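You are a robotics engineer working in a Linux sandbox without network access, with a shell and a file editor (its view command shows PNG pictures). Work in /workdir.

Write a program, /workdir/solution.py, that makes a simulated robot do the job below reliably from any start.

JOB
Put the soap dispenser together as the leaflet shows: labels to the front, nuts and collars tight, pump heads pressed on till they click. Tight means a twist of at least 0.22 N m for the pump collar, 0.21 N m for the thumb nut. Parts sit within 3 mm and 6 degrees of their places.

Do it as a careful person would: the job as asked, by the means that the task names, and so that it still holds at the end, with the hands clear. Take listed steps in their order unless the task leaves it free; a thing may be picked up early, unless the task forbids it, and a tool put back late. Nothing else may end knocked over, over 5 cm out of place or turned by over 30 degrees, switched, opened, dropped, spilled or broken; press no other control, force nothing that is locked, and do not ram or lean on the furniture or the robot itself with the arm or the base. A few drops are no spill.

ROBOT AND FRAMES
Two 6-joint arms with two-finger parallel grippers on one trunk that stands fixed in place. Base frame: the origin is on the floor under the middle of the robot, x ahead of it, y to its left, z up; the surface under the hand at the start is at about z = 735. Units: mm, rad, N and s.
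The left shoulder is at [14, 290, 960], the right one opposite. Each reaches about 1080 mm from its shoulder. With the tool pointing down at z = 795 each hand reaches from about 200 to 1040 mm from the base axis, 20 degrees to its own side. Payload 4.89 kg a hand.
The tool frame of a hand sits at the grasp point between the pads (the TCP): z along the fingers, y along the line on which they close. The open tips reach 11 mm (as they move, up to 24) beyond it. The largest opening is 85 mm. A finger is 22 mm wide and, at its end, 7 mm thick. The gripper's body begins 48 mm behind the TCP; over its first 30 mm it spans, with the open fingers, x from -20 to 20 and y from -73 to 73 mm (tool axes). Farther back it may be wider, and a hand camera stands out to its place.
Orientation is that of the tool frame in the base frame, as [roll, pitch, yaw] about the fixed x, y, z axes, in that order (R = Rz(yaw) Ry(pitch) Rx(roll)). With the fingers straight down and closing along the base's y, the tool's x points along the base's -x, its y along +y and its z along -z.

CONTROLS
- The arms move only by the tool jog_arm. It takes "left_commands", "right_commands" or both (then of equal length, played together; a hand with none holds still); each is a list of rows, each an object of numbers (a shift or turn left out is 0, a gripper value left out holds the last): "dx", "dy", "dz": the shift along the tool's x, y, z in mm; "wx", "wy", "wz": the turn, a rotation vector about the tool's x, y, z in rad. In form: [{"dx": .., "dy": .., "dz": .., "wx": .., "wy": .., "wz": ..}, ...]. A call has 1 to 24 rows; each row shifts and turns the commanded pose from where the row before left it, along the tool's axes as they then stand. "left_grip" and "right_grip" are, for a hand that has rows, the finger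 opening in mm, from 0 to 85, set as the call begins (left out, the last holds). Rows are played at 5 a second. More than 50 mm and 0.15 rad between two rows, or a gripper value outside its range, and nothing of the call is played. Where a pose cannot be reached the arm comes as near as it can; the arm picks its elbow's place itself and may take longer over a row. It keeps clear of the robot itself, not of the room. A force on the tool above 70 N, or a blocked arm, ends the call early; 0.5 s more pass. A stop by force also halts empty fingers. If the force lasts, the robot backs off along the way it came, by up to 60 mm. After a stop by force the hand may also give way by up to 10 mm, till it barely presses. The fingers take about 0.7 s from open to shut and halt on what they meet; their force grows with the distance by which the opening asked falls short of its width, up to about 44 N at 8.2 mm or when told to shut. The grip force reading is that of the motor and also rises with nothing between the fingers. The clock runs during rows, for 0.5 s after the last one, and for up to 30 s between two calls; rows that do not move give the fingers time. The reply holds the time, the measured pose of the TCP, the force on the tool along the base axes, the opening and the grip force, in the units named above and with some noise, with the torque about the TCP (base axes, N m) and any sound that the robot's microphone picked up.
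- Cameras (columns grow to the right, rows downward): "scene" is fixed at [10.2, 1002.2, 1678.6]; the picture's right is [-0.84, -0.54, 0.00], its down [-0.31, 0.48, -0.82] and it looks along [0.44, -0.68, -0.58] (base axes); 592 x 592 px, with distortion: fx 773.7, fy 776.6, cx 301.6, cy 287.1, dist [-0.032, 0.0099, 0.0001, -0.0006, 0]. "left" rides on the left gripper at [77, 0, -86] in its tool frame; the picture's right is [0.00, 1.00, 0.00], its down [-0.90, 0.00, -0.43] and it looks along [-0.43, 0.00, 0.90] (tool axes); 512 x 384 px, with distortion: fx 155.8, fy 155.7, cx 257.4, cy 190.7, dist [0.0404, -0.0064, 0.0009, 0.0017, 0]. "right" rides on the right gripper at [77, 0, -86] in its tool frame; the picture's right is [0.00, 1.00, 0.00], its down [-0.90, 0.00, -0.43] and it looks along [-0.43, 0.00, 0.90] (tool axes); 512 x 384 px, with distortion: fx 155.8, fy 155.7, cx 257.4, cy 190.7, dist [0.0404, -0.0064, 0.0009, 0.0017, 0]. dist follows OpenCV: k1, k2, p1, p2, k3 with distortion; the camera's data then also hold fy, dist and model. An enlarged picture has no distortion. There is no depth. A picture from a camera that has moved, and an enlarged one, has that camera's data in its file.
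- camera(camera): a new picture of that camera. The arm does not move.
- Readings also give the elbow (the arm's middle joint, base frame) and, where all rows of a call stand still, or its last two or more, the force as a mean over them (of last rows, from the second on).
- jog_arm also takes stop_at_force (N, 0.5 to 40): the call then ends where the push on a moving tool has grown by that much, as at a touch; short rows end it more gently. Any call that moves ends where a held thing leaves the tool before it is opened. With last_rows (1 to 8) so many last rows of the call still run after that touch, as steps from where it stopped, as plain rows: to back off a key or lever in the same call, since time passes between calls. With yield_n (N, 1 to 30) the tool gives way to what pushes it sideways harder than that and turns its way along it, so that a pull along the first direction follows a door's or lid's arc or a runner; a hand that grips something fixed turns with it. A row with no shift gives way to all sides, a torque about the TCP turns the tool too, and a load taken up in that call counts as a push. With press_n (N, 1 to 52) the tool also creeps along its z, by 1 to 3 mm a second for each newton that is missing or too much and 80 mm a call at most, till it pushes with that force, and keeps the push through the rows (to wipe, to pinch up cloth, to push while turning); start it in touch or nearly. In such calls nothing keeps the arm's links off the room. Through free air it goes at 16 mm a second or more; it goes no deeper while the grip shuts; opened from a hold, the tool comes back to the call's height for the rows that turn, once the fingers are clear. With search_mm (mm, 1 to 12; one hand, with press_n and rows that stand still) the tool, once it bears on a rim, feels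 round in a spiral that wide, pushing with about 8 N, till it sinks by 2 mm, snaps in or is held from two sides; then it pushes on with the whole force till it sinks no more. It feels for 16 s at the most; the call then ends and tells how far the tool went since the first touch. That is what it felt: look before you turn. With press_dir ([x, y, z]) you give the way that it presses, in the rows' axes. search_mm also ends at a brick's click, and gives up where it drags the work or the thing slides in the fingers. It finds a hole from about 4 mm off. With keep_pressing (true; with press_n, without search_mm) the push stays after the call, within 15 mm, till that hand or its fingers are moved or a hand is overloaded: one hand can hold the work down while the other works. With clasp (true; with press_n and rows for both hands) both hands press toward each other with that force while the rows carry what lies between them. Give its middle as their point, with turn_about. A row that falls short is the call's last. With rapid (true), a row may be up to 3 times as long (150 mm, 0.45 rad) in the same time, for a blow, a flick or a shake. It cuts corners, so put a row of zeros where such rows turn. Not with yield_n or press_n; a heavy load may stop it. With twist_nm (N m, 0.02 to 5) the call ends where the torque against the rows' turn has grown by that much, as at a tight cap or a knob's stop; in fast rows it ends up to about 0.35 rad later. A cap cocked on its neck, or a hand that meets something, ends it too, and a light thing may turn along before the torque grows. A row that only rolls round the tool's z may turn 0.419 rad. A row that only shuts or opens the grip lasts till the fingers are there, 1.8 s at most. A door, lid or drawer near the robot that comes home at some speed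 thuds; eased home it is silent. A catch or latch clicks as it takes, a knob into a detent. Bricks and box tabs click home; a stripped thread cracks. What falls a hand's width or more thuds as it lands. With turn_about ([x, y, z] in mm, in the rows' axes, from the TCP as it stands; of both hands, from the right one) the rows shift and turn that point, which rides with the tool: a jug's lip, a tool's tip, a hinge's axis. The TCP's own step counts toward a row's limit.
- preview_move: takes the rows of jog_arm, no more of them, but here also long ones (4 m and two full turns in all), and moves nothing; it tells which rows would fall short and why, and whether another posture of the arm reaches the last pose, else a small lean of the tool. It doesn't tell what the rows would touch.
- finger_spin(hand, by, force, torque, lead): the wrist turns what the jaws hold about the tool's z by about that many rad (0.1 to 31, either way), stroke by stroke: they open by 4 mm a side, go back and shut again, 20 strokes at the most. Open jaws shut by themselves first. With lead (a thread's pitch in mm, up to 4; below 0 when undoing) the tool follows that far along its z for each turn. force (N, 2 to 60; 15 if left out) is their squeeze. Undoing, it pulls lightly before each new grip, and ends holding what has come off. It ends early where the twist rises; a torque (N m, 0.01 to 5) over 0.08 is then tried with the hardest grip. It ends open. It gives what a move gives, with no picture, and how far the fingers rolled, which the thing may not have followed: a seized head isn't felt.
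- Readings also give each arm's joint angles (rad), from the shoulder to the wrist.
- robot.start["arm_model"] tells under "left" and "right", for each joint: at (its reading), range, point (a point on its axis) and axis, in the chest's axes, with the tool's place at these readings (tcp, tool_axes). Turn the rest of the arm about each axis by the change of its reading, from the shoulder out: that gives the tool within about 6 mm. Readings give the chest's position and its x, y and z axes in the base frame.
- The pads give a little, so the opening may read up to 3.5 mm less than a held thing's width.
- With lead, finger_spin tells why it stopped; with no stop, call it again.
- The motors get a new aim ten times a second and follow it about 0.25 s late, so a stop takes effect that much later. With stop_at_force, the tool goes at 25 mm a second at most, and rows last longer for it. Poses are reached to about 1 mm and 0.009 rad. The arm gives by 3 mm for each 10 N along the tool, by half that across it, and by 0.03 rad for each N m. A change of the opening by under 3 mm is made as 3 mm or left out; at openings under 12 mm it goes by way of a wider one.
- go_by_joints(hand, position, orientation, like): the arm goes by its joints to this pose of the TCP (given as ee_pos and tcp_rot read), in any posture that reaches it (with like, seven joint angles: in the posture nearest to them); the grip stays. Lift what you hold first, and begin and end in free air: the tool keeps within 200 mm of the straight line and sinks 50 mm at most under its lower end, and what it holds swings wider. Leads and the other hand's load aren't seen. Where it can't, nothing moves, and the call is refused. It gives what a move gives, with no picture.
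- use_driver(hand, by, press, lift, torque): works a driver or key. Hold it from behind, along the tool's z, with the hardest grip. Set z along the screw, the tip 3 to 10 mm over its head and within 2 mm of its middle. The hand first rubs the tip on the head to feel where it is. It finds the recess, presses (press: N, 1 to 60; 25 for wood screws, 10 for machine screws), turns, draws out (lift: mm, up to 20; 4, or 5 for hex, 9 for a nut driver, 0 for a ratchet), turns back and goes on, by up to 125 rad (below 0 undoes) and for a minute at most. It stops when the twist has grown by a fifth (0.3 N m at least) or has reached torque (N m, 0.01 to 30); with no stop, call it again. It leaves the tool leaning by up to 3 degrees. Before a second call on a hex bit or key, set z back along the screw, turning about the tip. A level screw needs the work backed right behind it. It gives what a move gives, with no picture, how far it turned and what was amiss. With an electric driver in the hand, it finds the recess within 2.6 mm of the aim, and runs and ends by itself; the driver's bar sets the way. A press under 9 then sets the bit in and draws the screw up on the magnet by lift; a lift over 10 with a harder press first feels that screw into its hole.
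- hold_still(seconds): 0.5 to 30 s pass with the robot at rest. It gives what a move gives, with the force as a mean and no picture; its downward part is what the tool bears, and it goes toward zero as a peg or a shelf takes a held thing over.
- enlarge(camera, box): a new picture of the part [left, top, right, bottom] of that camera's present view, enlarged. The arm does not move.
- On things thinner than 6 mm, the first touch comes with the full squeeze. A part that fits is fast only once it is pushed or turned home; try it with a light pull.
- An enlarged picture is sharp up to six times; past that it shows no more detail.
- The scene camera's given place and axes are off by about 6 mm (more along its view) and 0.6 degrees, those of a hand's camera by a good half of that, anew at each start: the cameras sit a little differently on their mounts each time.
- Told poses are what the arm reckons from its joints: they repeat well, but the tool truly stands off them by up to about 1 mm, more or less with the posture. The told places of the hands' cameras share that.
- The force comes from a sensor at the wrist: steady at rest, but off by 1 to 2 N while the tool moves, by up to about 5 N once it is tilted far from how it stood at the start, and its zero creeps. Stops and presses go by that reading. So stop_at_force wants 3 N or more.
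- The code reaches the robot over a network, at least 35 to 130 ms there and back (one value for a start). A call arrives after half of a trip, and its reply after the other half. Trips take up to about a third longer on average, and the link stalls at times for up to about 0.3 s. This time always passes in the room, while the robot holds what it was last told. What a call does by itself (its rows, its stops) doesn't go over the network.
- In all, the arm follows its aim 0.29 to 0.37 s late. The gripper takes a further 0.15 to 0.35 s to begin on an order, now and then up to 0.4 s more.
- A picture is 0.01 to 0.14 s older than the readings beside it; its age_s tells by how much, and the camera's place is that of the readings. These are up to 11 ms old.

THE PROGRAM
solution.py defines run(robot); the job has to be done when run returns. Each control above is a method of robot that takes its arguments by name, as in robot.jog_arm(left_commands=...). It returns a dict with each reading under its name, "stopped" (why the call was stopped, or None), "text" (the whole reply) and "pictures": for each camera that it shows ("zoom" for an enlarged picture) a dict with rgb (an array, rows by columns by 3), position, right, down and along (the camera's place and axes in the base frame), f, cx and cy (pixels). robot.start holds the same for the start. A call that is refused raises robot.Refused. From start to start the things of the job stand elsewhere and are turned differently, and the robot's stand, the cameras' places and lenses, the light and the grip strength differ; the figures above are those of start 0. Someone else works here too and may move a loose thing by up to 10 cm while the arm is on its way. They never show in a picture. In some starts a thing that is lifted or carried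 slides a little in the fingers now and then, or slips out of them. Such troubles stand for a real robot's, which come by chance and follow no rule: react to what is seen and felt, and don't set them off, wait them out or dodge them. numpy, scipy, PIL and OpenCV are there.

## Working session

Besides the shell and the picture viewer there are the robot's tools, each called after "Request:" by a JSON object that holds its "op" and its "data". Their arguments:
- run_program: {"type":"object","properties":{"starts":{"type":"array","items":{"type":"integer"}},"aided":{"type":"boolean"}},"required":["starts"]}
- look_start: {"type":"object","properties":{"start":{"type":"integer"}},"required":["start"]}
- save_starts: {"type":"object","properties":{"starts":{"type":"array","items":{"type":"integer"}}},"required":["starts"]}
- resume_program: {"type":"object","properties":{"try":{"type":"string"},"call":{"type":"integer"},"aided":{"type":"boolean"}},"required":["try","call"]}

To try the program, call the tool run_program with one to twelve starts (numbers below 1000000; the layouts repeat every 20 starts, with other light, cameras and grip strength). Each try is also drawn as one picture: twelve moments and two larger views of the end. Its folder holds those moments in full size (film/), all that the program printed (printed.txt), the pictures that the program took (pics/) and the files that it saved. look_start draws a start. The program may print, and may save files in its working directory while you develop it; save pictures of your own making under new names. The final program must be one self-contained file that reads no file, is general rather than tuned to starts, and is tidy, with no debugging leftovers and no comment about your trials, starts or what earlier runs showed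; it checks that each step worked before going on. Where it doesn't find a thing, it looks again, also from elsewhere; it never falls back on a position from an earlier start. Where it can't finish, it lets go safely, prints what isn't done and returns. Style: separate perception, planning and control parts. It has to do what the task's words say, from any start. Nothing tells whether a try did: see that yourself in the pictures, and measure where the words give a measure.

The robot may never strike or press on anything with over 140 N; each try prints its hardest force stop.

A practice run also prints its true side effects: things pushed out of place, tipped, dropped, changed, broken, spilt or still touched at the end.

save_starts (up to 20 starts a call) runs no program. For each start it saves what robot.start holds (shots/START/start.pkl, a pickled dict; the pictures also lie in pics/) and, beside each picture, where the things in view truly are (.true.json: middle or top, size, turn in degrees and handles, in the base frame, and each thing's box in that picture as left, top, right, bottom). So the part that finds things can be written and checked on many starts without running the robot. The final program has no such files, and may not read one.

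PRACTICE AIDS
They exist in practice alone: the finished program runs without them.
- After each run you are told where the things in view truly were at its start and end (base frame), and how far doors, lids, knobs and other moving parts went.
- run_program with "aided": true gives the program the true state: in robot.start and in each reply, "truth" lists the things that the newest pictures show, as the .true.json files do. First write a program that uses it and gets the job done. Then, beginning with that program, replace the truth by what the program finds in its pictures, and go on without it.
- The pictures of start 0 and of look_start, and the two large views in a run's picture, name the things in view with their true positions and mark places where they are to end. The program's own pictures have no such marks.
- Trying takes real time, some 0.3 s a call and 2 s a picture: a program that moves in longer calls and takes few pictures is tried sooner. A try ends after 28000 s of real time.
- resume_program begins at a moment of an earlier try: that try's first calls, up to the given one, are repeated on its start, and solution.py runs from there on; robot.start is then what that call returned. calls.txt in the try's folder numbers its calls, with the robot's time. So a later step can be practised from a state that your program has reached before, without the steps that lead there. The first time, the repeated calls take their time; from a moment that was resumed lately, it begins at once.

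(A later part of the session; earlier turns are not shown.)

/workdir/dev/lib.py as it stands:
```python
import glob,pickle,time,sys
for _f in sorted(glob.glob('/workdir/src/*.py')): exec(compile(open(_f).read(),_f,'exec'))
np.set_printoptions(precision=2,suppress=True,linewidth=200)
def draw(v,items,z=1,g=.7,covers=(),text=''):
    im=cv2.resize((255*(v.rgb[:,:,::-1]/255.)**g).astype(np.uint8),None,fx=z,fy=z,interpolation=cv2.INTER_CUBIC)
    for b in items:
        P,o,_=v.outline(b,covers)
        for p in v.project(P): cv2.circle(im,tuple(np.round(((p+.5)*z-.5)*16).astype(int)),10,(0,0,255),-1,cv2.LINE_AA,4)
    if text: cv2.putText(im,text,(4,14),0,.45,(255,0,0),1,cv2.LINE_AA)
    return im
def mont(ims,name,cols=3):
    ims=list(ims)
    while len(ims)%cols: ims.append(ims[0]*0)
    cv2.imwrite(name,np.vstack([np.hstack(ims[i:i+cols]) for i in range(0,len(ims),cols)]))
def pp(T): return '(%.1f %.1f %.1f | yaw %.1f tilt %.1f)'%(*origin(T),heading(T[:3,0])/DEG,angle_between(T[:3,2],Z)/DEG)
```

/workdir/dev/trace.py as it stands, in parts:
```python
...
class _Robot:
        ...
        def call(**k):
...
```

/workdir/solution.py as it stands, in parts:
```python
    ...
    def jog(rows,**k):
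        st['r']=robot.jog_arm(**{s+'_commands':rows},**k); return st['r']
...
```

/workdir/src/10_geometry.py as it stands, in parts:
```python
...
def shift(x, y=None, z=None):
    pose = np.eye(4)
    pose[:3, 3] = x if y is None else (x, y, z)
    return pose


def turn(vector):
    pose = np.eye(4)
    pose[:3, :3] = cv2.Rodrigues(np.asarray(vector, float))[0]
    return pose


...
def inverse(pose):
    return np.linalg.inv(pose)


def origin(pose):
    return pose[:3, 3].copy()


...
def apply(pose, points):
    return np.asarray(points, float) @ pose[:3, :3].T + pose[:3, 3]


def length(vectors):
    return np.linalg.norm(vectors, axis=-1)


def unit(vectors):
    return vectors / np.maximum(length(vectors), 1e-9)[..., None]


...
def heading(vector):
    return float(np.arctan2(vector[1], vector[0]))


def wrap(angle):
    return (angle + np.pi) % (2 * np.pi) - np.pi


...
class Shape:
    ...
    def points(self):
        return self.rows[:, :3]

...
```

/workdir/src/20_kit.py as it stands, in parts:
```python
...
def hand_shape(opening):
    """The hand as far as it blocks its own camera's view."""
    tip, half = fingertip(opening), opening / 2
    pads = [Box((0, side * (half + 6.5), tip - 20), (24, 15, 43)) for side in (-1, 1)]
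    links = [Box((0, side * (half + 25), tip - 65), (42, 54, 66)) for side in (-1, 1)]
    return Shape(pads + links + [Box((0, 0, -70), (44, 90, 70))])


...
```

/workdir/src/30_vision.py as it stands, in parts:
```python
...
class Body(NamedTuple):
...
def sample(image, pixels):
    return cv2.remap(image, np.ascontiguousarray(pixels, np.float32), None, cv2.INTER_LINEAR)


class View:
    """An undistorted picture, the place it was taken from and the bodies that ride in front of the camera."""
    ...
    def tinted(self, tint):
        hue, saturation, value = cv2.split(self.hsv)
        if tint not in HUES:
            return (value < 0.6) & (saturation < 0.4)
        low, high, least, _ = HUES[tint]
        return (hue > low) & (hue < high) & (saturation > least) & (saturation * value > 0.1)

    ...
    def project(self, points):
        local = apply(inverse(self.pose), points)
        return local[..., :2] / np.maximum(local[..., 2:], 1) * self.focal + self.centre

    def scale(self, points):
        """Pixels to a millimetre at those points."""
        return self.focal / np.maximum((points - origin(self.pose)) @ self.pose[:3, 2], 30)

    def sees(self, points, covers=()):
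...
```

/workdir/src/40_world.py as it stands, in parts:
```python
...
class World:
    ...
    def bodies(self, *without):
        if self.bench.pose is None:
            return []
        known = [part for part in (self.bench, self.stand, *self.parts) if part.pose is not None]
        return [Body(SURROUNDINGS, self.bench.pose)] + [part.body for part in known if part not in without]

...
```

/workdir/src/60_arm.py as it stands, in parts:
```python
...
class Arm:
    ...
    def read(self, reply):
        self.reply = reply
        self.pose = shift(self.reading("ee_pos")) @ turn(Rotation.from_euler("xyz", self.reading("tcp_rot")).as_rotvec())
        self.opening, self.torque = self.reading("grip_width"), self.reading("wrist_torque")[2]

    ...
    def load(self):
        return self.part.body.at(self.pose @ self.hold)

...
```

```bash
cd /workdir && cat > dev/data.py <<'EOF'
"""records of the recorded runs: (run, tag, kind, views, fitted pose, truth, state)"""
exec(open('/workdir/dev/lib.py').read())
import re,json,os
KINDS={k.name:k for k in (TAG,BOTTLE,BAR,NUT,COLLAR,PUMP,HEAD,STAND,BENCH)}
class Run:
    def __init__(s,name):
        s.name=name; d=s.d='/workdir/runs/'+name
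        calls=[int(l.split()[0]) for l in open(d+'/calls.txt') if l.split()[-1]=='enlarge']
        s.files=dict(zip(calls,sorted(glob.glob(d+'/pics/*_zoom.png'),key=lambda f:int(os.path.basename(f).split('_')[0]))))
        s.call={i[0]:i[1] for i in pickle.load(open(d+'/ims.pkl','rb'))}
        s.states=pickle.load(open(d+'/states.pkl','rb')); s.arms=s.states[max(s.states)][1]
        cal=pickle.load(open(d+'/cal.pkl','rb'))
        s.cam={side:inverse(c[0][0]['tool'])@c[0][0]['pose'] for side,c in zip(('left','right'),(cal[0],cal[-1]))}
        s.lines=open(d+'/printed.txt').read().split('\n'); s.jog={}
        for l in s.lines:
            m=re.match(r'    #(\d+) t\S+ (\w) .* w([\d.]+) g',l)
            if m: s.jog[int(m[1])]=({'l':'left','r':'right'}[m[2]],float(m[3]))
    def view(s,call):
        f=s.files[call]; p=json.load(open(f[:-3]+'json')); p['rgb']=cv2.imread(f)[:,:,::-1].copy()
        side,w=s.jog[max(c for c in s.jog if c<call)]; mount,grey=s.arms[side]
        v=View(p,mount,grey,[]); v.tool=v.pose@inverse(mount)@inverse(s.cam[side]); v.blinds=[Body(hand_shape(round(w)),v.tool)]; v.call=call
        return v
    def world(s,call,after=False):
        c=[k for k in s.states if (k>=call if after else k<=call)]; c=(min(c) if after else max(c)) if c else min(s.states)
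        w=World()
        for p,d in zip((w.bench,w.stand,*w.parts),s.states[c][0]):
            p.pose=d['pose']; p.seat=None if d['seat'] is None else SEATS[d['seat']]
        return w
    def nears(s,pat):
        for l in s.lines:
            m=re.match(r'  near (%s) \[(\d+)\] score (\S+) \((\S+) (\S+) (\S+) yaw (\S+) tilt (\S+)\)(?:.*TRUE d\[(.*?)\] yaw (\S+) tilt (\S+))?'%pat,l)
            if m and float(m[8])<1: yield dict(kind=KINDS[m[1]],n=int(m[2]),call=s.call[int(m[2])],score=float(m[3]),pose=shift(*map(float,(m[4],m[5],m[6])))@turn(float(m[7])*DEG*Z),d=np.array(m[9].split(),float) if m[9] else None,yaw=float(m[10]) if m[9] else None)
def runs(pat='01[78]'): return [Run(os.path.basename(d)) for d in sorted(glob.glob('/workdir/runs/%s_start*'%pat))]
def tint_of(v,b):
    px=v.project(b.points[::5]*.7+.3*b.middle)
    return max(COLOURS,key=lambda t:sample(v.tinted(t).astype(np.float32),px[None]).mean())
EOF
cat > dev/faces.py <<'EOF'
exec(open('/workdir/dev/data.py').read())
out=[]
for r in runs():
    for e in r.nears('bottle|name tag'):
        if e['d'] is None or length(e['d'])>4: continue
        v=r.view(e['call']); k=e['kind']; b=Body(k.shape,e['pose']); t=tint_of(v,b); w=r.world(e['call'],True)
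        covers=[x for x in w.bodies() if length(x.middle-b.middle)>12]
        for side in range(k.looks_alike):
            P=e['pose']@turn(2*np.pi*side/k.looks_alike*Z); front=abs(wrap(heading(P[:3,0])-e['yaw']*DEG))<.5
            W,H,y=(54,105,-27) if k is BOTTLE else (46,34,-2.5)
            s=1 if k is BOTTLE else .5
            u,z=np.meshgrid(np.arange(-W/2+s/2,W/2,s),np.arange(H-s/2,0,-s)); S=apply(P,np.stack([u,y+0*u,z],-1))
            c=apply(P,k.face.middle); facing=unit(origin(v.pose)-c)@-P[:3,1]
            if facing<.15: continue
            out.append(dict(run=r.name,n=e['n'],call=e['call'],kind=k.name,tint=t,front=front,facing=facing,scale=v.scale(c),im=sample(v.balanced,v.project(S)),seen=v.sees(S.reshape(-1,3),covers).reshape(u.shape),pose=P))
pickle.dump(out,open('/workdir/dev/faces.pkl','wb'))
for kn,f,cols in (('bottle','a',30),('name tag','b',17)):
    L=sorted([o for o in out if o['kind']==kn and o['facing']>.3],key=lambda o:(o['front'],o['tint'],o['facing'])); print(kn,len(L),sum(o['front'] for o in L))
    mont([(255*np.clip(o['im'][:,:,::-1]*.6*(.4+.6*o['seen'][...,None]),0,1)**.7).astype(np.uint8) for o in L],'/workdir/viz/%s.png'%f,cols)
EOF
time python3 dev/faces.py
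```

```text
bottle 78 29
name tag 157 148
real	0m13.308s
user	0m11.503s
sys	0m1.405s
```

View /workdir/viz/a.png

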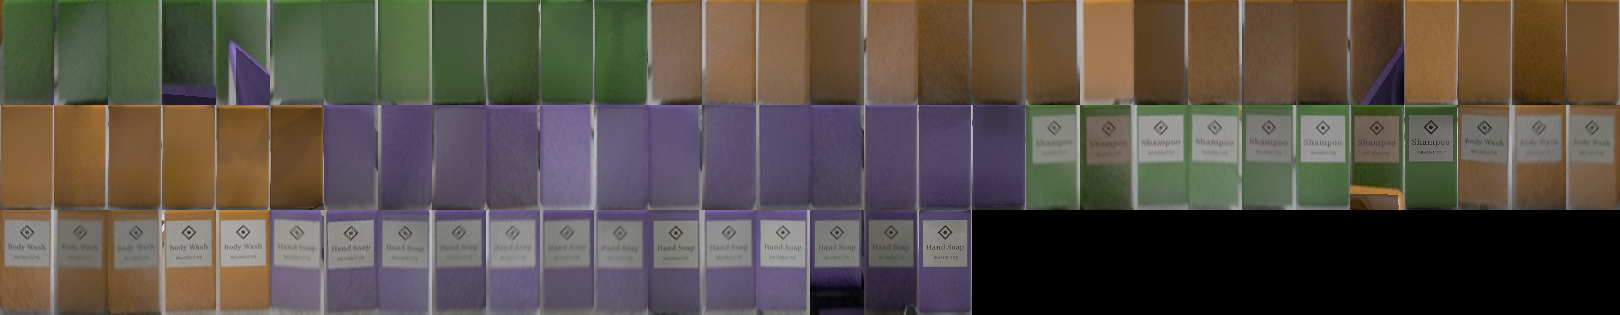

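View /workdir/viz/b.png

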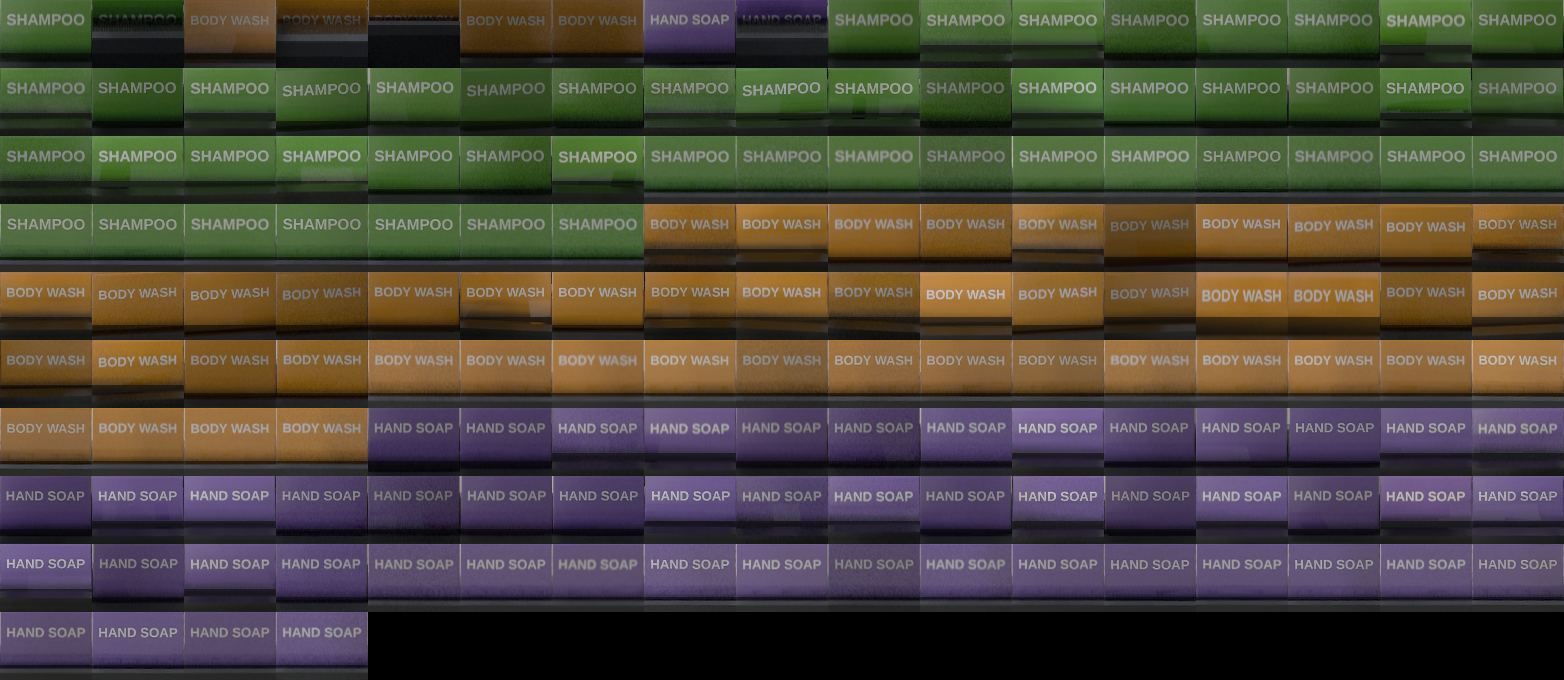

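```bash
cd /workdir && wc -l src/*.py dev/*.py && cat src/10_geometry.py src/20_kit.py
```

```text
   267 src/10_geometry.py
   202 src/20_kit.py
   316 src/30_vision.py
   169 src/40_world.py
   250 src/50_planning.py
   111 src/60_arm.py
   129 src/70_scout.py
   300 src/80_job.py
    44 dev/base.py
     9 dev/build.py
    36 dev/data.py
    18 dev/exp_common.py
    19 dev/faces.py
    13 dev/ims.py
    27 dev/leaf.py
    15 dev/lib.py
    10 dev/meas1.py
    16 dev/meas2.py
    24 dev/meas3.py
    29 dev/meas4.py
    10 dev/meas5.py
    25 dev/meas6.py
    12 dev/mont.py
    12 dev/montage.py
    15 dev/st1.py
    13 dev/st2.py
     8 dev/sub.py
     4 dev/t1.py
    28 dev/t2.py
    13 dev/t3.py
    22 dev/t4.py
    24 dev/t5.py
    16 dev/t6.py
    95 dev/trace.py
    66 dev/vcore.py
  2367 total
"""Puts the soap dispenser together as its leaflet shows."""

import copy
import itertools
from dataclasses import dataclass
from functools import cached_property, lru_cache
from typing import NamedTuple

import cv2
import numpy as np
from scipy.spatial.transform import Rotation

# =============================================================================
# Geometry: poses are 4x4 matrices; lengths are in mm, angles in rad
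# =============================================================================

X, Y, Z = AXES = np.eye(3)
DEG = np.pi / 180


def shift(x, y=None, z=None):
    pose = np.eye(4)
    pose[:3, 3] = x if y is None else (x, y, z)
    return pose


def turn(vector):
    pose = np.eye(4)
    pose[:3, :3] = cv2.Rodrigues(np.asarray(vector, float))[0]
    return pose


def turn_of(pose):
    return Rotation.from_matrix(pose[:3, :3]).as_rotvec()


def inverse(pose):
    return np.linalg.inv(pose)


def origin(pose):
    return pose[:3, 3].copy()


def placed(pose, point):
    """The same orientation at another point."""
    return shift(np.asarray(point) - origin(pose)) @ pose


def raised(pose, height):
    return shift(height * Z) @ pose


def turned(pose, vector, pivot):
    """The pose turned about a point."""
    return shift(pivot) @ turn(vector) @ shift(-pivot) @ pose


def apply(pose, points):
    return np.asarray(points, float) @ pose[:3, :3].T + pose[:3, 3]


def length(vectors):
    return np.linalg.norm(vectors, axis=-1)


def unit(vectors):
    return vectors / np.maximum(length(vectors), 1e-9)[..., None]


def dot(a, b):
    return (a * b).sum(-1)


def heading(vector):
    return float(np.arctan2(vector[1], vector[0]))


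def wrap(angle):
    return (angle + np.pi) % (2 * np.pi) - np.pi


def angle_between(a, b):
    return float(np.arctan2(length(np.cross(a, b)), np.dot(a, b)))


def swing(a, b):
    """The shortest turn that takes direction a to direction b."""
    axis = np.cross(a, b)
    if length(axis) < 1e-6:
        axis = np.cross(a, X if abs(a[0]) < 0.9 else Y)
    return turn(unit(axis) * angle_between(a, b))


def between(a, b, share):
    """The pose at that share of the straight way from a to b."""
    return placed(a @ turn(share * turn_of(inverse(a) @ b)), origin(a) + share * (origin(b) - origin(a)))


def gap(a, b):
    """Distance and angle between two poses."""
    return float(length(origin(a) - origin(b))), float(length(turn_of(inverse(a) @ b)))


def spaced(size, spacing):
    """Evenly spread stations along a stretch that is centred on zero."""
    count = max(1, int(size / spacing + 0.437))
    return ((np.arange(count) + 0.5) / count - 0.5) * size


def lattice(reach, step, axes=(X, Y)):
    """Offsets on a square grid, out to that distance in the plane of two axes."""
    line = np.arange(-int(reach / step), int(reach / step) + 1) * step
    cells = np.stack(np.meshgrid(line, line), -1).reshape(-1, 2)
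    return cells[length(cells) <= reach] @ np.array(axes)


def edge_rows(points, tangents, first, second, fillet=0.0, side=0.0):
    """Edge samples: point, tangent, normals of the two faces, fillet radius, side (of a rod's flank)."""
    count = len(points)
    vectors = [np.broadcast_to(v, (count, 3)) for v in (points, tangents, first, second)]
    return np.column_stack(vectors + [np.full(count, fillet), np.full(count, side)])


def moved_rows(pose, rows):
    rows = rows.copy()
    rows[:, :12] = (rows[:, :12].reshape(-1, 3) @ pose[:3, :3].T).reshape(-1, 12)
    rows[:, :3] += origin(pose)
    return rows


def circle_rows(centre, radius, facing, spacing, hole=False, fillet=0.0):
    """The rim of a disc, or of a hole, whose flat face looks along +z (facing 1) or -z (-1)."""
    angles = spaced(2 * np.pi, min(spacing / radius, 0.4))
    radial = np.column_stack([np.cos(angles), np.sin(angles), 0 * angles])
    face = facing * Z
    return edge_rows(centre + radius * radial, np.cross(Z, radial), face, face if hole else radial, fillet)


def slab(start, step, half):
    """Where rays enter and leave the stretch -half..half."""
    step = np.where(np.abs(step) < 1e-9, 1e-9, step)
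    a, b = (-half - start) / step, (half - start) / step
    return np.minimum(a, b), np.maximum(a, b)


class Box:
    def __init__(self, centre, size, fillet=0.0, lean=(0, 0, 0)):
        self.frame = shift(centre) @ turn(lean)
        self.half = np.asarray(size, float) / 2
        self.fillet = fillet

    def edges(self, spacing):
        rows = []
        for (along, u, v), su, sv in itertools.product(((X, Y, Z), (Y, Z, X), (Z, X, Y)), (-1, 1), (-1, 1)):
            stations = spaced(2 * (self.half @ along - self.fillet), spacing)
            points = np.outer(stations, along) + (su * u + sv * v) * self.half
            rows.append(edge_rows(points, along, su * u, sv * v, self.fillet))
        return np.vstack(rows)

    def span(self, start, step, grown):
        enter, leave = slab(start, step, self.half + grown - 0.3 * self.fillet)
        return enter.max(-1), leave.min(-1)


class Rod:
    def __init__(self, a, b, radius, fillet=0.0, rims=(-1, 1)):
        a, b = np.asarray(a, float), np.asarray(b, float)
        self.frame = shift((a + b) / 2) @ swing(Z, unit(b - a))
        self.half = np.array([radius, radius, length(b - a) / 2])
        self.fillet, self.rims = fillet, rims

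    def edges(self, spacing):
        radius, _, half = self.half
        axis = np.outer(spaced(2 * (half - self.fillet), spacing), Z)
        flanks = [edge_rows(axis, Z, 0, 0, radius, side) for side in (-1, 1)]
        rims = [circle_rows(end * half * Z, radius, end, spacing, fillet=self.fillet) for end in self.rims]
        return np.vstack(flanks + rims)

    def span(self, start, step, grown):
        radius, _, half = self.half + grown - 0.3 * self.fillet
        enter, leave = slab(start[:, 2], step[:, 2], half)
        pace = dot(step[:, :2], step[:, :2]) + 1e-12
        nearest = -dot(start[:, :2], step[:, :2]) / pace
        room = nearest ** 2 - (dot(start[:, :2], start[:, :2]) - radius ** 2) / pace
        reach = np.where(room > 0, np.sqrt(np.abs(room)), -1.0)
        return np.maximum(enter, nearest - reach), np.minimum(leave, nearest + reach)


def disc(radius, low, high, x=0.0, y=0.0, **options):
    return Rod((x, y, low), (x, y, high), radius, **options)


class Shape:
    """A rigid body made of boxes and rods, with further edges (marks) such as the rims of holes."""

    def __init__(self, solids, spacing=4.0, marks=()):
        self.solids, self.spacing, self.marks = solids, spacing, list(marks)

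    def joined(self, other, pose):
        """This shape with another one fixed to it at that pose."""
        added = [copy.copy(solid) for solid in other.solids]
        for solid in added:
            solid.frame = pose @ solid.frame
        return Shape(self.solids + added, self.spacing, self.marks + [moved_rows(pose, m) for m in other.marks])

    @cached_property
    def rows(self):
        return np.vstack([moved_rows(s.frame, s.edges(self.spacing)) for s in self.solids] + self.marks)

    @property
    def points(self):
        return self.rows[:, :3]

    @cached_property
    def middle(self):
        return (self.points.min(0) + self.points.max(0)) / 2

    @cached_property
    def radius(self):
        return float(length(self.points - self.middle).max())

    def hides(self, points, eye, grown=-0.15):
        """Which of the points this shape covers, as seen from the eye."""
        hidden = np.zeros(len(points), bool)
        for solid in self.solids:
            axes = solid.frame[:3, :3]
            enter, leave = solid.span((points - solid.frame[:3, 3]) @ axes, (eye - points) @ axes, grown)
            hidden |= (enter < leave) & (leave > 0) & (enter < 1)
        return hidden

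    @cached_property
    def stacked(self):
        """For all solids at once: the changes into their frames, half sizes, fillets, and which are rods."""
        backs = np.float32([inverse(solid.frame)[:3] for solid in self.solids]).transpose(1, 0, 2)
        halves = np.float32([solid.half for solid in self.solids]).T[..., None]
        fillets = np.float32([[solid.fillet] for solid in self.solids])
        return backs, halves, fillets, np.array([isinstance(solid, Rod) for solid in self.solids])

    def distance(self, points):
        """From each point to the surface; below zero inside."""
        backs, halves, fillets, rods = self.stacked
        flat, distances = np.float32(points).reshape(-1, 3), [np.zeros(0)]
        for start in range(0, len(flat), 600):
            local = np.abs(backs[..., :3] @ flat[start:start + 600].T + backs[..., 3:])
            local[0, rods], local[1, rods] = np.sqrt(local[0, rods] ** 2 + local[1, rods] ** 2), 0
            beyond = local - (halves - fillets)
            outside = np.sqrt((np.maximum(beyond, 0) ** 2).sum(0))
            distances.append((outside + np.minimum(beyond.max(0), 0) - fillets).min(0))
        return np.concatenate(distances).reshape(np.shape(points)[:-1])

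    def contours(self, eye):
        """Edge samples as seen from the eye: points, outward directions and whether each is in sight."""
        points, tangents, first, second = (self.rows[:, i:i + 3] for i in (0, 3, 6, 9))
        fillet, side = self.rows[:, 12], self.rows[:, 13]
        core = points - fillet[:, None] * (first + second)
        sight = eye - core
        across = unit(np.cross(tangents, sight))
        across *= np.where(side != 0, side, np.where(dot(across, first + second) < 0, -1, 1))[:, None]
        bulge = fillet / np.maximum(length(np.cross(tangents, sight)), 1e-6)
        toward = unit(sight - dot(sight, tangents)[:, None] * tangents)
        outward = across * np.sqrt(np.maximum(1 - bulge ** 2, 0))[:, None] + toward * bulge[:, None]
        points = core + fillet[:, None] * outward
        front = dot(sight, first) > fillet, dot(sight, second) > fillet
        shown = np.where(side != 0, bulge < 0.9, np.where(fillet > 0, front[0] ^ front[1], front[0] | front[1]))
        shown[shown] = ~self.hides(points[shown], eye)
        return points, outward, shown
# =============================================================================
# The kit: what the parts look like, how they may be held and where they belong.
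# A part's frame has its origin under the part, z up and -y to the front.
# =============================================================================

TABLE = 735.0
BOARD = TABLE + 12
TABLE_FRONT = 400  # nothing is set down nearer to the robot
SLACK = 12         # by how much the open fingers are wider than a part
DOWN = turn(np.pi * Y)
COLUMNS = (-78, 0, 78)
POSTS = (-135, 135)
STORES = (225, 300, 375)
COLOURS = ("green", "orange", "purple")
ALL_ROUND = tuple(range(0, 360, 15))
SQUARE = (0, 90, 180, 270)
LEANS = (0, -15, 15, -30, 30, -45, 45)


def fingertip(opening):
    """How far the fingertips reach beyond the tool's origin."""
    return np.sqrt(57.15 ** 2 - (opening / 2 - 4.9) ** 2) - 32.7


class Grasp(NamedTuple):
    tool: np.ndarray  # in the part's frame
    width: float
    cost: float
    aside: float      # how far the closing fingers draw the part along the tool's y

    @property
    def opening(self):
        return self.width + 2 * abs(self.aside) + SLACK


def grasps(width, tips, sides, tilts, advance=0.0, cost=0.0, aside=0.0):
    """Grasps from several sides and tilts (degrees) whose fingers keep to the room they take when held straight."""
    found = []
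    for side, tilt in itertools.product(np.radians(sides), np.radians(tilts)):
        sin, cos = np.sin(tilt), np.cos(tilt)
        corner = shift(-np.sign(sin) * (11 * (1 - abs(cos)) + advance), 0, np.sign(cos) * 11 * abs(sin))
        tool = shift(tips) @ turn(side * Z) @ corner @ turn(tilt * Y) @ DOWN @ shift(-fingertip(width) * Z)
        found.append(Grasp(tool @ shift(aside * Y), width, cost + abs(aside) / 4, aside))
    return found


class Face(NamedTuple):
    middle: tuple
    width: float
    height: float
    pale: float  # the least share of it that its print covers


@dataclass(frozen=True, eq=False)
class Kind:
    name: str
    shape: Shape
    grain: float = 1.6       # step in which its outline is looked for
    clear: float = 0.5       # score from which it counts as seen
    looks_alike: int = 1     # turns about z that leave its shape the same; 0 if it is round
    face: Face = None        # the print that marks its front
    ups: tuple = (Z,)        # own directions that point up in the ways it can rest
    nests: tuple = ()        # places on the bench that are made to hold it
    grasps: tuple = ()
    entry: float = 0.0       # height over its seat at which it begins to go in
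    sits_on: str = ""        # the part that it is centred on, if not the stand
    peek: float = 0.0        # how far aside it has to be held for the seat to be seen past it
    fall: float = 0.0        # height over its seat at which the fingers have to let go
    push: float = 6.0        # N with which it is put in
    proud: float = 0.0       # height over its seat at which it rests before it is fastened
    pitch: float = 0.0       # of its thread
    torque: float = 0.0      # N m that make it tight

    @property
    def lead(self):
        return self.pitch / (2 * np.pi)


def fixtures_shape():
    """The pump rack, tag holders, bar rests and pegs. The bench's origin lies on the board between the rests."""
    solids = [Box((300, 180, 120), (222, 40, 6))]
    solids += [Box((x, 180, 58), (16, 40, 117)) for x in (197, 403)]
    solids += [Box((x, 180, 3), (24, 76, 6)) for x in (197, 403)]
    solids += [Box((x, 0, 4), (54, 13, 8)) for x in STORES]
    solids += [Box((x, 0, 5), (8, 60, 10)) for x in (-110, 110)]
    solids += [disc(3.5, 0, 10, x, 95, rims=()) for x in STORES]
    return Shape(solids, 10)


def stand_shape():
    solids = [Box((0, -5, 6), (304, 94, 12), 1.0)]
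    solids += [Box((x, 0, 27), (61.5, 61.5, 30)) for x in COLUMNS]
    solids += [Box((x, -38.8, 18), (53.6, 12.6, 12)) for x in COLUMNS]
    solids += [disc(7.5, 12, 117.5, x) for x in POSTS] + [disc(4, 117.5, 138, x, fillet=1) for x in POSTS]
    return Shape(solids, 5)


def hole(radius, height, x=0.0, facing=1):
    return circle_rows(np.array([x, 0, height]), radius, facing, 2.5, hole=True)


TABLE_TOP = Shape([Box((0, 0, TABLE - 100), (4000, 4000, 200))])
FIXTURES = fixtures_shape()
SURROUNDINGS = Shape([  # the two walls, the leaflet and its easel, in the bench's frame
    Box((0, 545, 300), (3000, 200, 2000)), Box((760, 0, 300), (200, 3000, 2000)),
    Box((0, 299, 180), (424, 12, 304), lean=(-0.507, 0, 0)), Box((0, 338, 16), (524, 190, 56))], 200)

BENCH = Kind("bench", Shape([Box((0, 85, -6), (840, 280, 12)), *FIXTURES.solids], 10), grain=5, clear=0.33)
STAND = Kind("stand", stand_shape(), grain=4.5, clear=0.4)
TAG = Kind(
    "name tag", Shape([Box((0, 0, 17), (46, 5, 34))], 2), looks_alike=2, face=Face((0, -2.5, 22), 36, 9, 0.22),
    ups=(Y,), nests=tuple((x, 0, 0) for x in STORES), entry=12,
    grasps=grasps(46, (0, -5, 16), (90, 270), LEANS) + grasps(46, (0, 0, 9), (90, 270), (-45, 45), -9.5, 2))
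BOTTLE = Kind(
    "bottle", Shape([Box((0, 0, 52.5), (54, 54, 105), 4.8), disc(11.9, 105, 133, rims=(1,))], 3, [hole(9, 133)]),
    grain=3.5, looks_alike=4, face=Face((0, -27, 72), 36, 38, 0.6), ups=(Z, Y), entry=30,
    grasps=grasps(24, (0, 0, 110), ALL_ROUND, LEANS) + grasps(54, (0, 0, 46), SQUARE, (-90, 90), 6)
    + grasps(54, (0, 0, 62), SQUARE, (-120, -55, -45, -35, 35, 45, 55, 120), 8))
BAR = Kind(
    "lock bar", Shape([Box((0, 0, 2.5), (300, 40, 5))], 5,
                      [hole(13.7, 5, x) for x in COLUMNS] + [hole(4.8, 5, x) for x in POSTS]),
    grain=4.5, looks_alike=2, nests=((0, 0, 10),), entry=27.5, peek=110, fall=6.5,
    grasps=[grasp for x, aside in ((0, 0), (-39, 0), (39, 0), (0, -15), (0, 15)) for tips, cost in ((-6, 0), (1, 6))
            for grasp in grasps(40, (x, 0, tips), (0, 180), (0,), cost=cost, aside=aside)])
NUT = Kind(
    "thumb nut", Shape([disc(8.7, 0, 4), disc(14, 4, 15.3, rims=(-1,)), disc(13.6, 15.3, 16, rims=(1,))], 2,
                       [hole(4.5, 16), hole(4.5, 0, facing=-1)]),
    looks_alike=0, ups=(Z, -Z, X), entry=15.5, proud=7.6, pitch=1.25, torque=0.21,
    grasps=grasps(28, (0, 0, 2.5), ALL_ROUND, LEANS) + grasps(28, (0, 0, 14), ALL_ROUND, (-135, 135)))
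COLLAR = Kind(
    "pump collar", Shape([disc(17, 0, 19.2, rims=(-1,)), disc(16.5, 19.2, 20, rims=(1,))], 2,
                         [hole(8, 20), hole(12.5, 0, facing=-1)]),
    looks_alike=0, ups=(Z, -Z, X), entry=34, sits_on="dip pump", proud=8.55, pitch=2.8, torque=0.22,
    grasps=grasps(34, (0, 0, 3), ALL_ROUND, LEANS) + grasps(34, (0, 0, 17), ALL_ROUND, (-135, 135)))
PUMP = Kind(
    "dip pump", Shape([disc(3, 0, 84, rims=(-1,)), disc(7.5, 88, 119, rims=()), disc(12, 119, 120.5),
                       disc(7, 120.5, 136), disc(4, 136, 154)], 2),
    clear=0.4, looks_alike=0, ups=((0.997, 0, 0.075),), nests=tuple((x, 180, 4) for x in STORES),
    entry=119, sits_on="bottle", grasps=grasps(14, (0, 0, 122.5), ALL_ROUND, LEANS, -1))
HEAD = Kind(
    "pump head", Shape([disc(13, 11.7, 23, fillet=1.5), disc(8.5, 0, 11.7, rims=(-1,)),
                        Rod((0, -12, 18.2), (0, -35.8, 18.2), 3.4, rims=()),
                        Rod((0, -35.8, 18.2), (0, -41, 11.4), 3.4, rims=(1,))], 2),
    ups=(Z, -Z, (0.909, 0.211, 0.359), (-0.909, 0.211, 0.359)), entry=12, sits_on="dip pump", push=15, proud=5,
    grasps=grasps(26, (0, 0, 6), [side + off for side in (90, 270) for off in (0, -15, 15, -30, 30)], LEANS)
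    + grasps(26, (0, 0, 21), ALL_ROUND, (-135, 135)))


def equivalents(kind, pose):
    """The poses in which a part is as good as in that one."""
    count = 1 if kind.face else kind.looks_alike or len(ALL_ROUND)
    return np.array([pose @ turn(2 * np.pi * index / count * Z) for index in range(count)])


def aligned(kind, goal, pose):
    """The equivalent of the goal that takes the least turn from that pose."""
    offset = inverse(goal) @ pose
    yaw = np.arctan2(offset[1, 0] - offset[0, 1], offset[0, 0] + offset[1, 1])
    if kind.looks_alike:
        period = 2 * np.pi / (1 if kind.face else kind.looks_alike)
        yaw = period * round(yaw / period)
    return goal @ turn(yaw * Z)


class Seat(NamedTuple):
    kind: Kind
    tint: str
    place: tuple  # in the stand's frame


LEAFLET = (
    [Seat(TAG, tint, (x, -38.9, 12)) for tint, x in zip(COLOURS, COLUMNS)],
    [Seat(BOTTLE, tint, (x, 0, 12)) for tint, x in zip(COLOURS, COLUMNS)],
    [Seat(BAR, "", (0, 0, 117.7))],
    [Seat(NUT, "", (x, 0, 122.7)) for x in POSTS],
    [Seat(PUMP, "", (x, 0, 26.5)) for x in COLUMNS],
    [Seat(COLLAR, "", (x, 0, 131)) for x in COLUMNS],
    [Seat(HEAD, "black", (x, 0, 169)) for x in COLUMNS],
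)
SEATS = [seat for step in LEAFLET for seat in step]


@lru_cache
def hand_shape(opening):
    """The hand as far as it blocks its own camera's view."""
    tip, half = fingertip(opening), opening / 2
    pads = [Box((0, side * (half + 6.5), tip - 20), (24, 15, 43)) for side in (-1, 1)]
    links = [Box((0, side * (half + 25), tip - 65), (42, 54, 66)) for side in (-1, 1)]
    return Shape(pads + links + [Box((0, 0, -70), (44, 90, 70))])


@lru_cache
def hand_balls(opening):
    """Points and balls (x, y, z, radius) that cover the hand."""
    tip, half = fingertip(opening), opening / 2
    profile = ((0, 0), (7, 0), (13.5, 4), (13.5, 12), (13.5, 22), (13.5, 32), (0, 8), (0, 16), (0, 24))
    balls = [(x, half + out, tip - up, 0) for x in np.linspace(-11, 11, 5) for out, up in profile]
    balls += [(x, y, z, 15) for x in (-6, 6) for y, z in np.linspace((half + 14, tip - 44), (52, -68), 4)]
    balls += [(0, 22, -72, 23), (-42, 11, -86, 14), (-42, 11, -103, 14)]
    balls += [(x, -y, z, radius) for x, y, z, radius in balls]
    balls += [(0, 0, -72, 23), (84, 0, -91, 23), (60, 0, -103, 14)] + [(0, 0, z, 45) for z in range(-112, -290, -35)]
    return np.array(balls)
```

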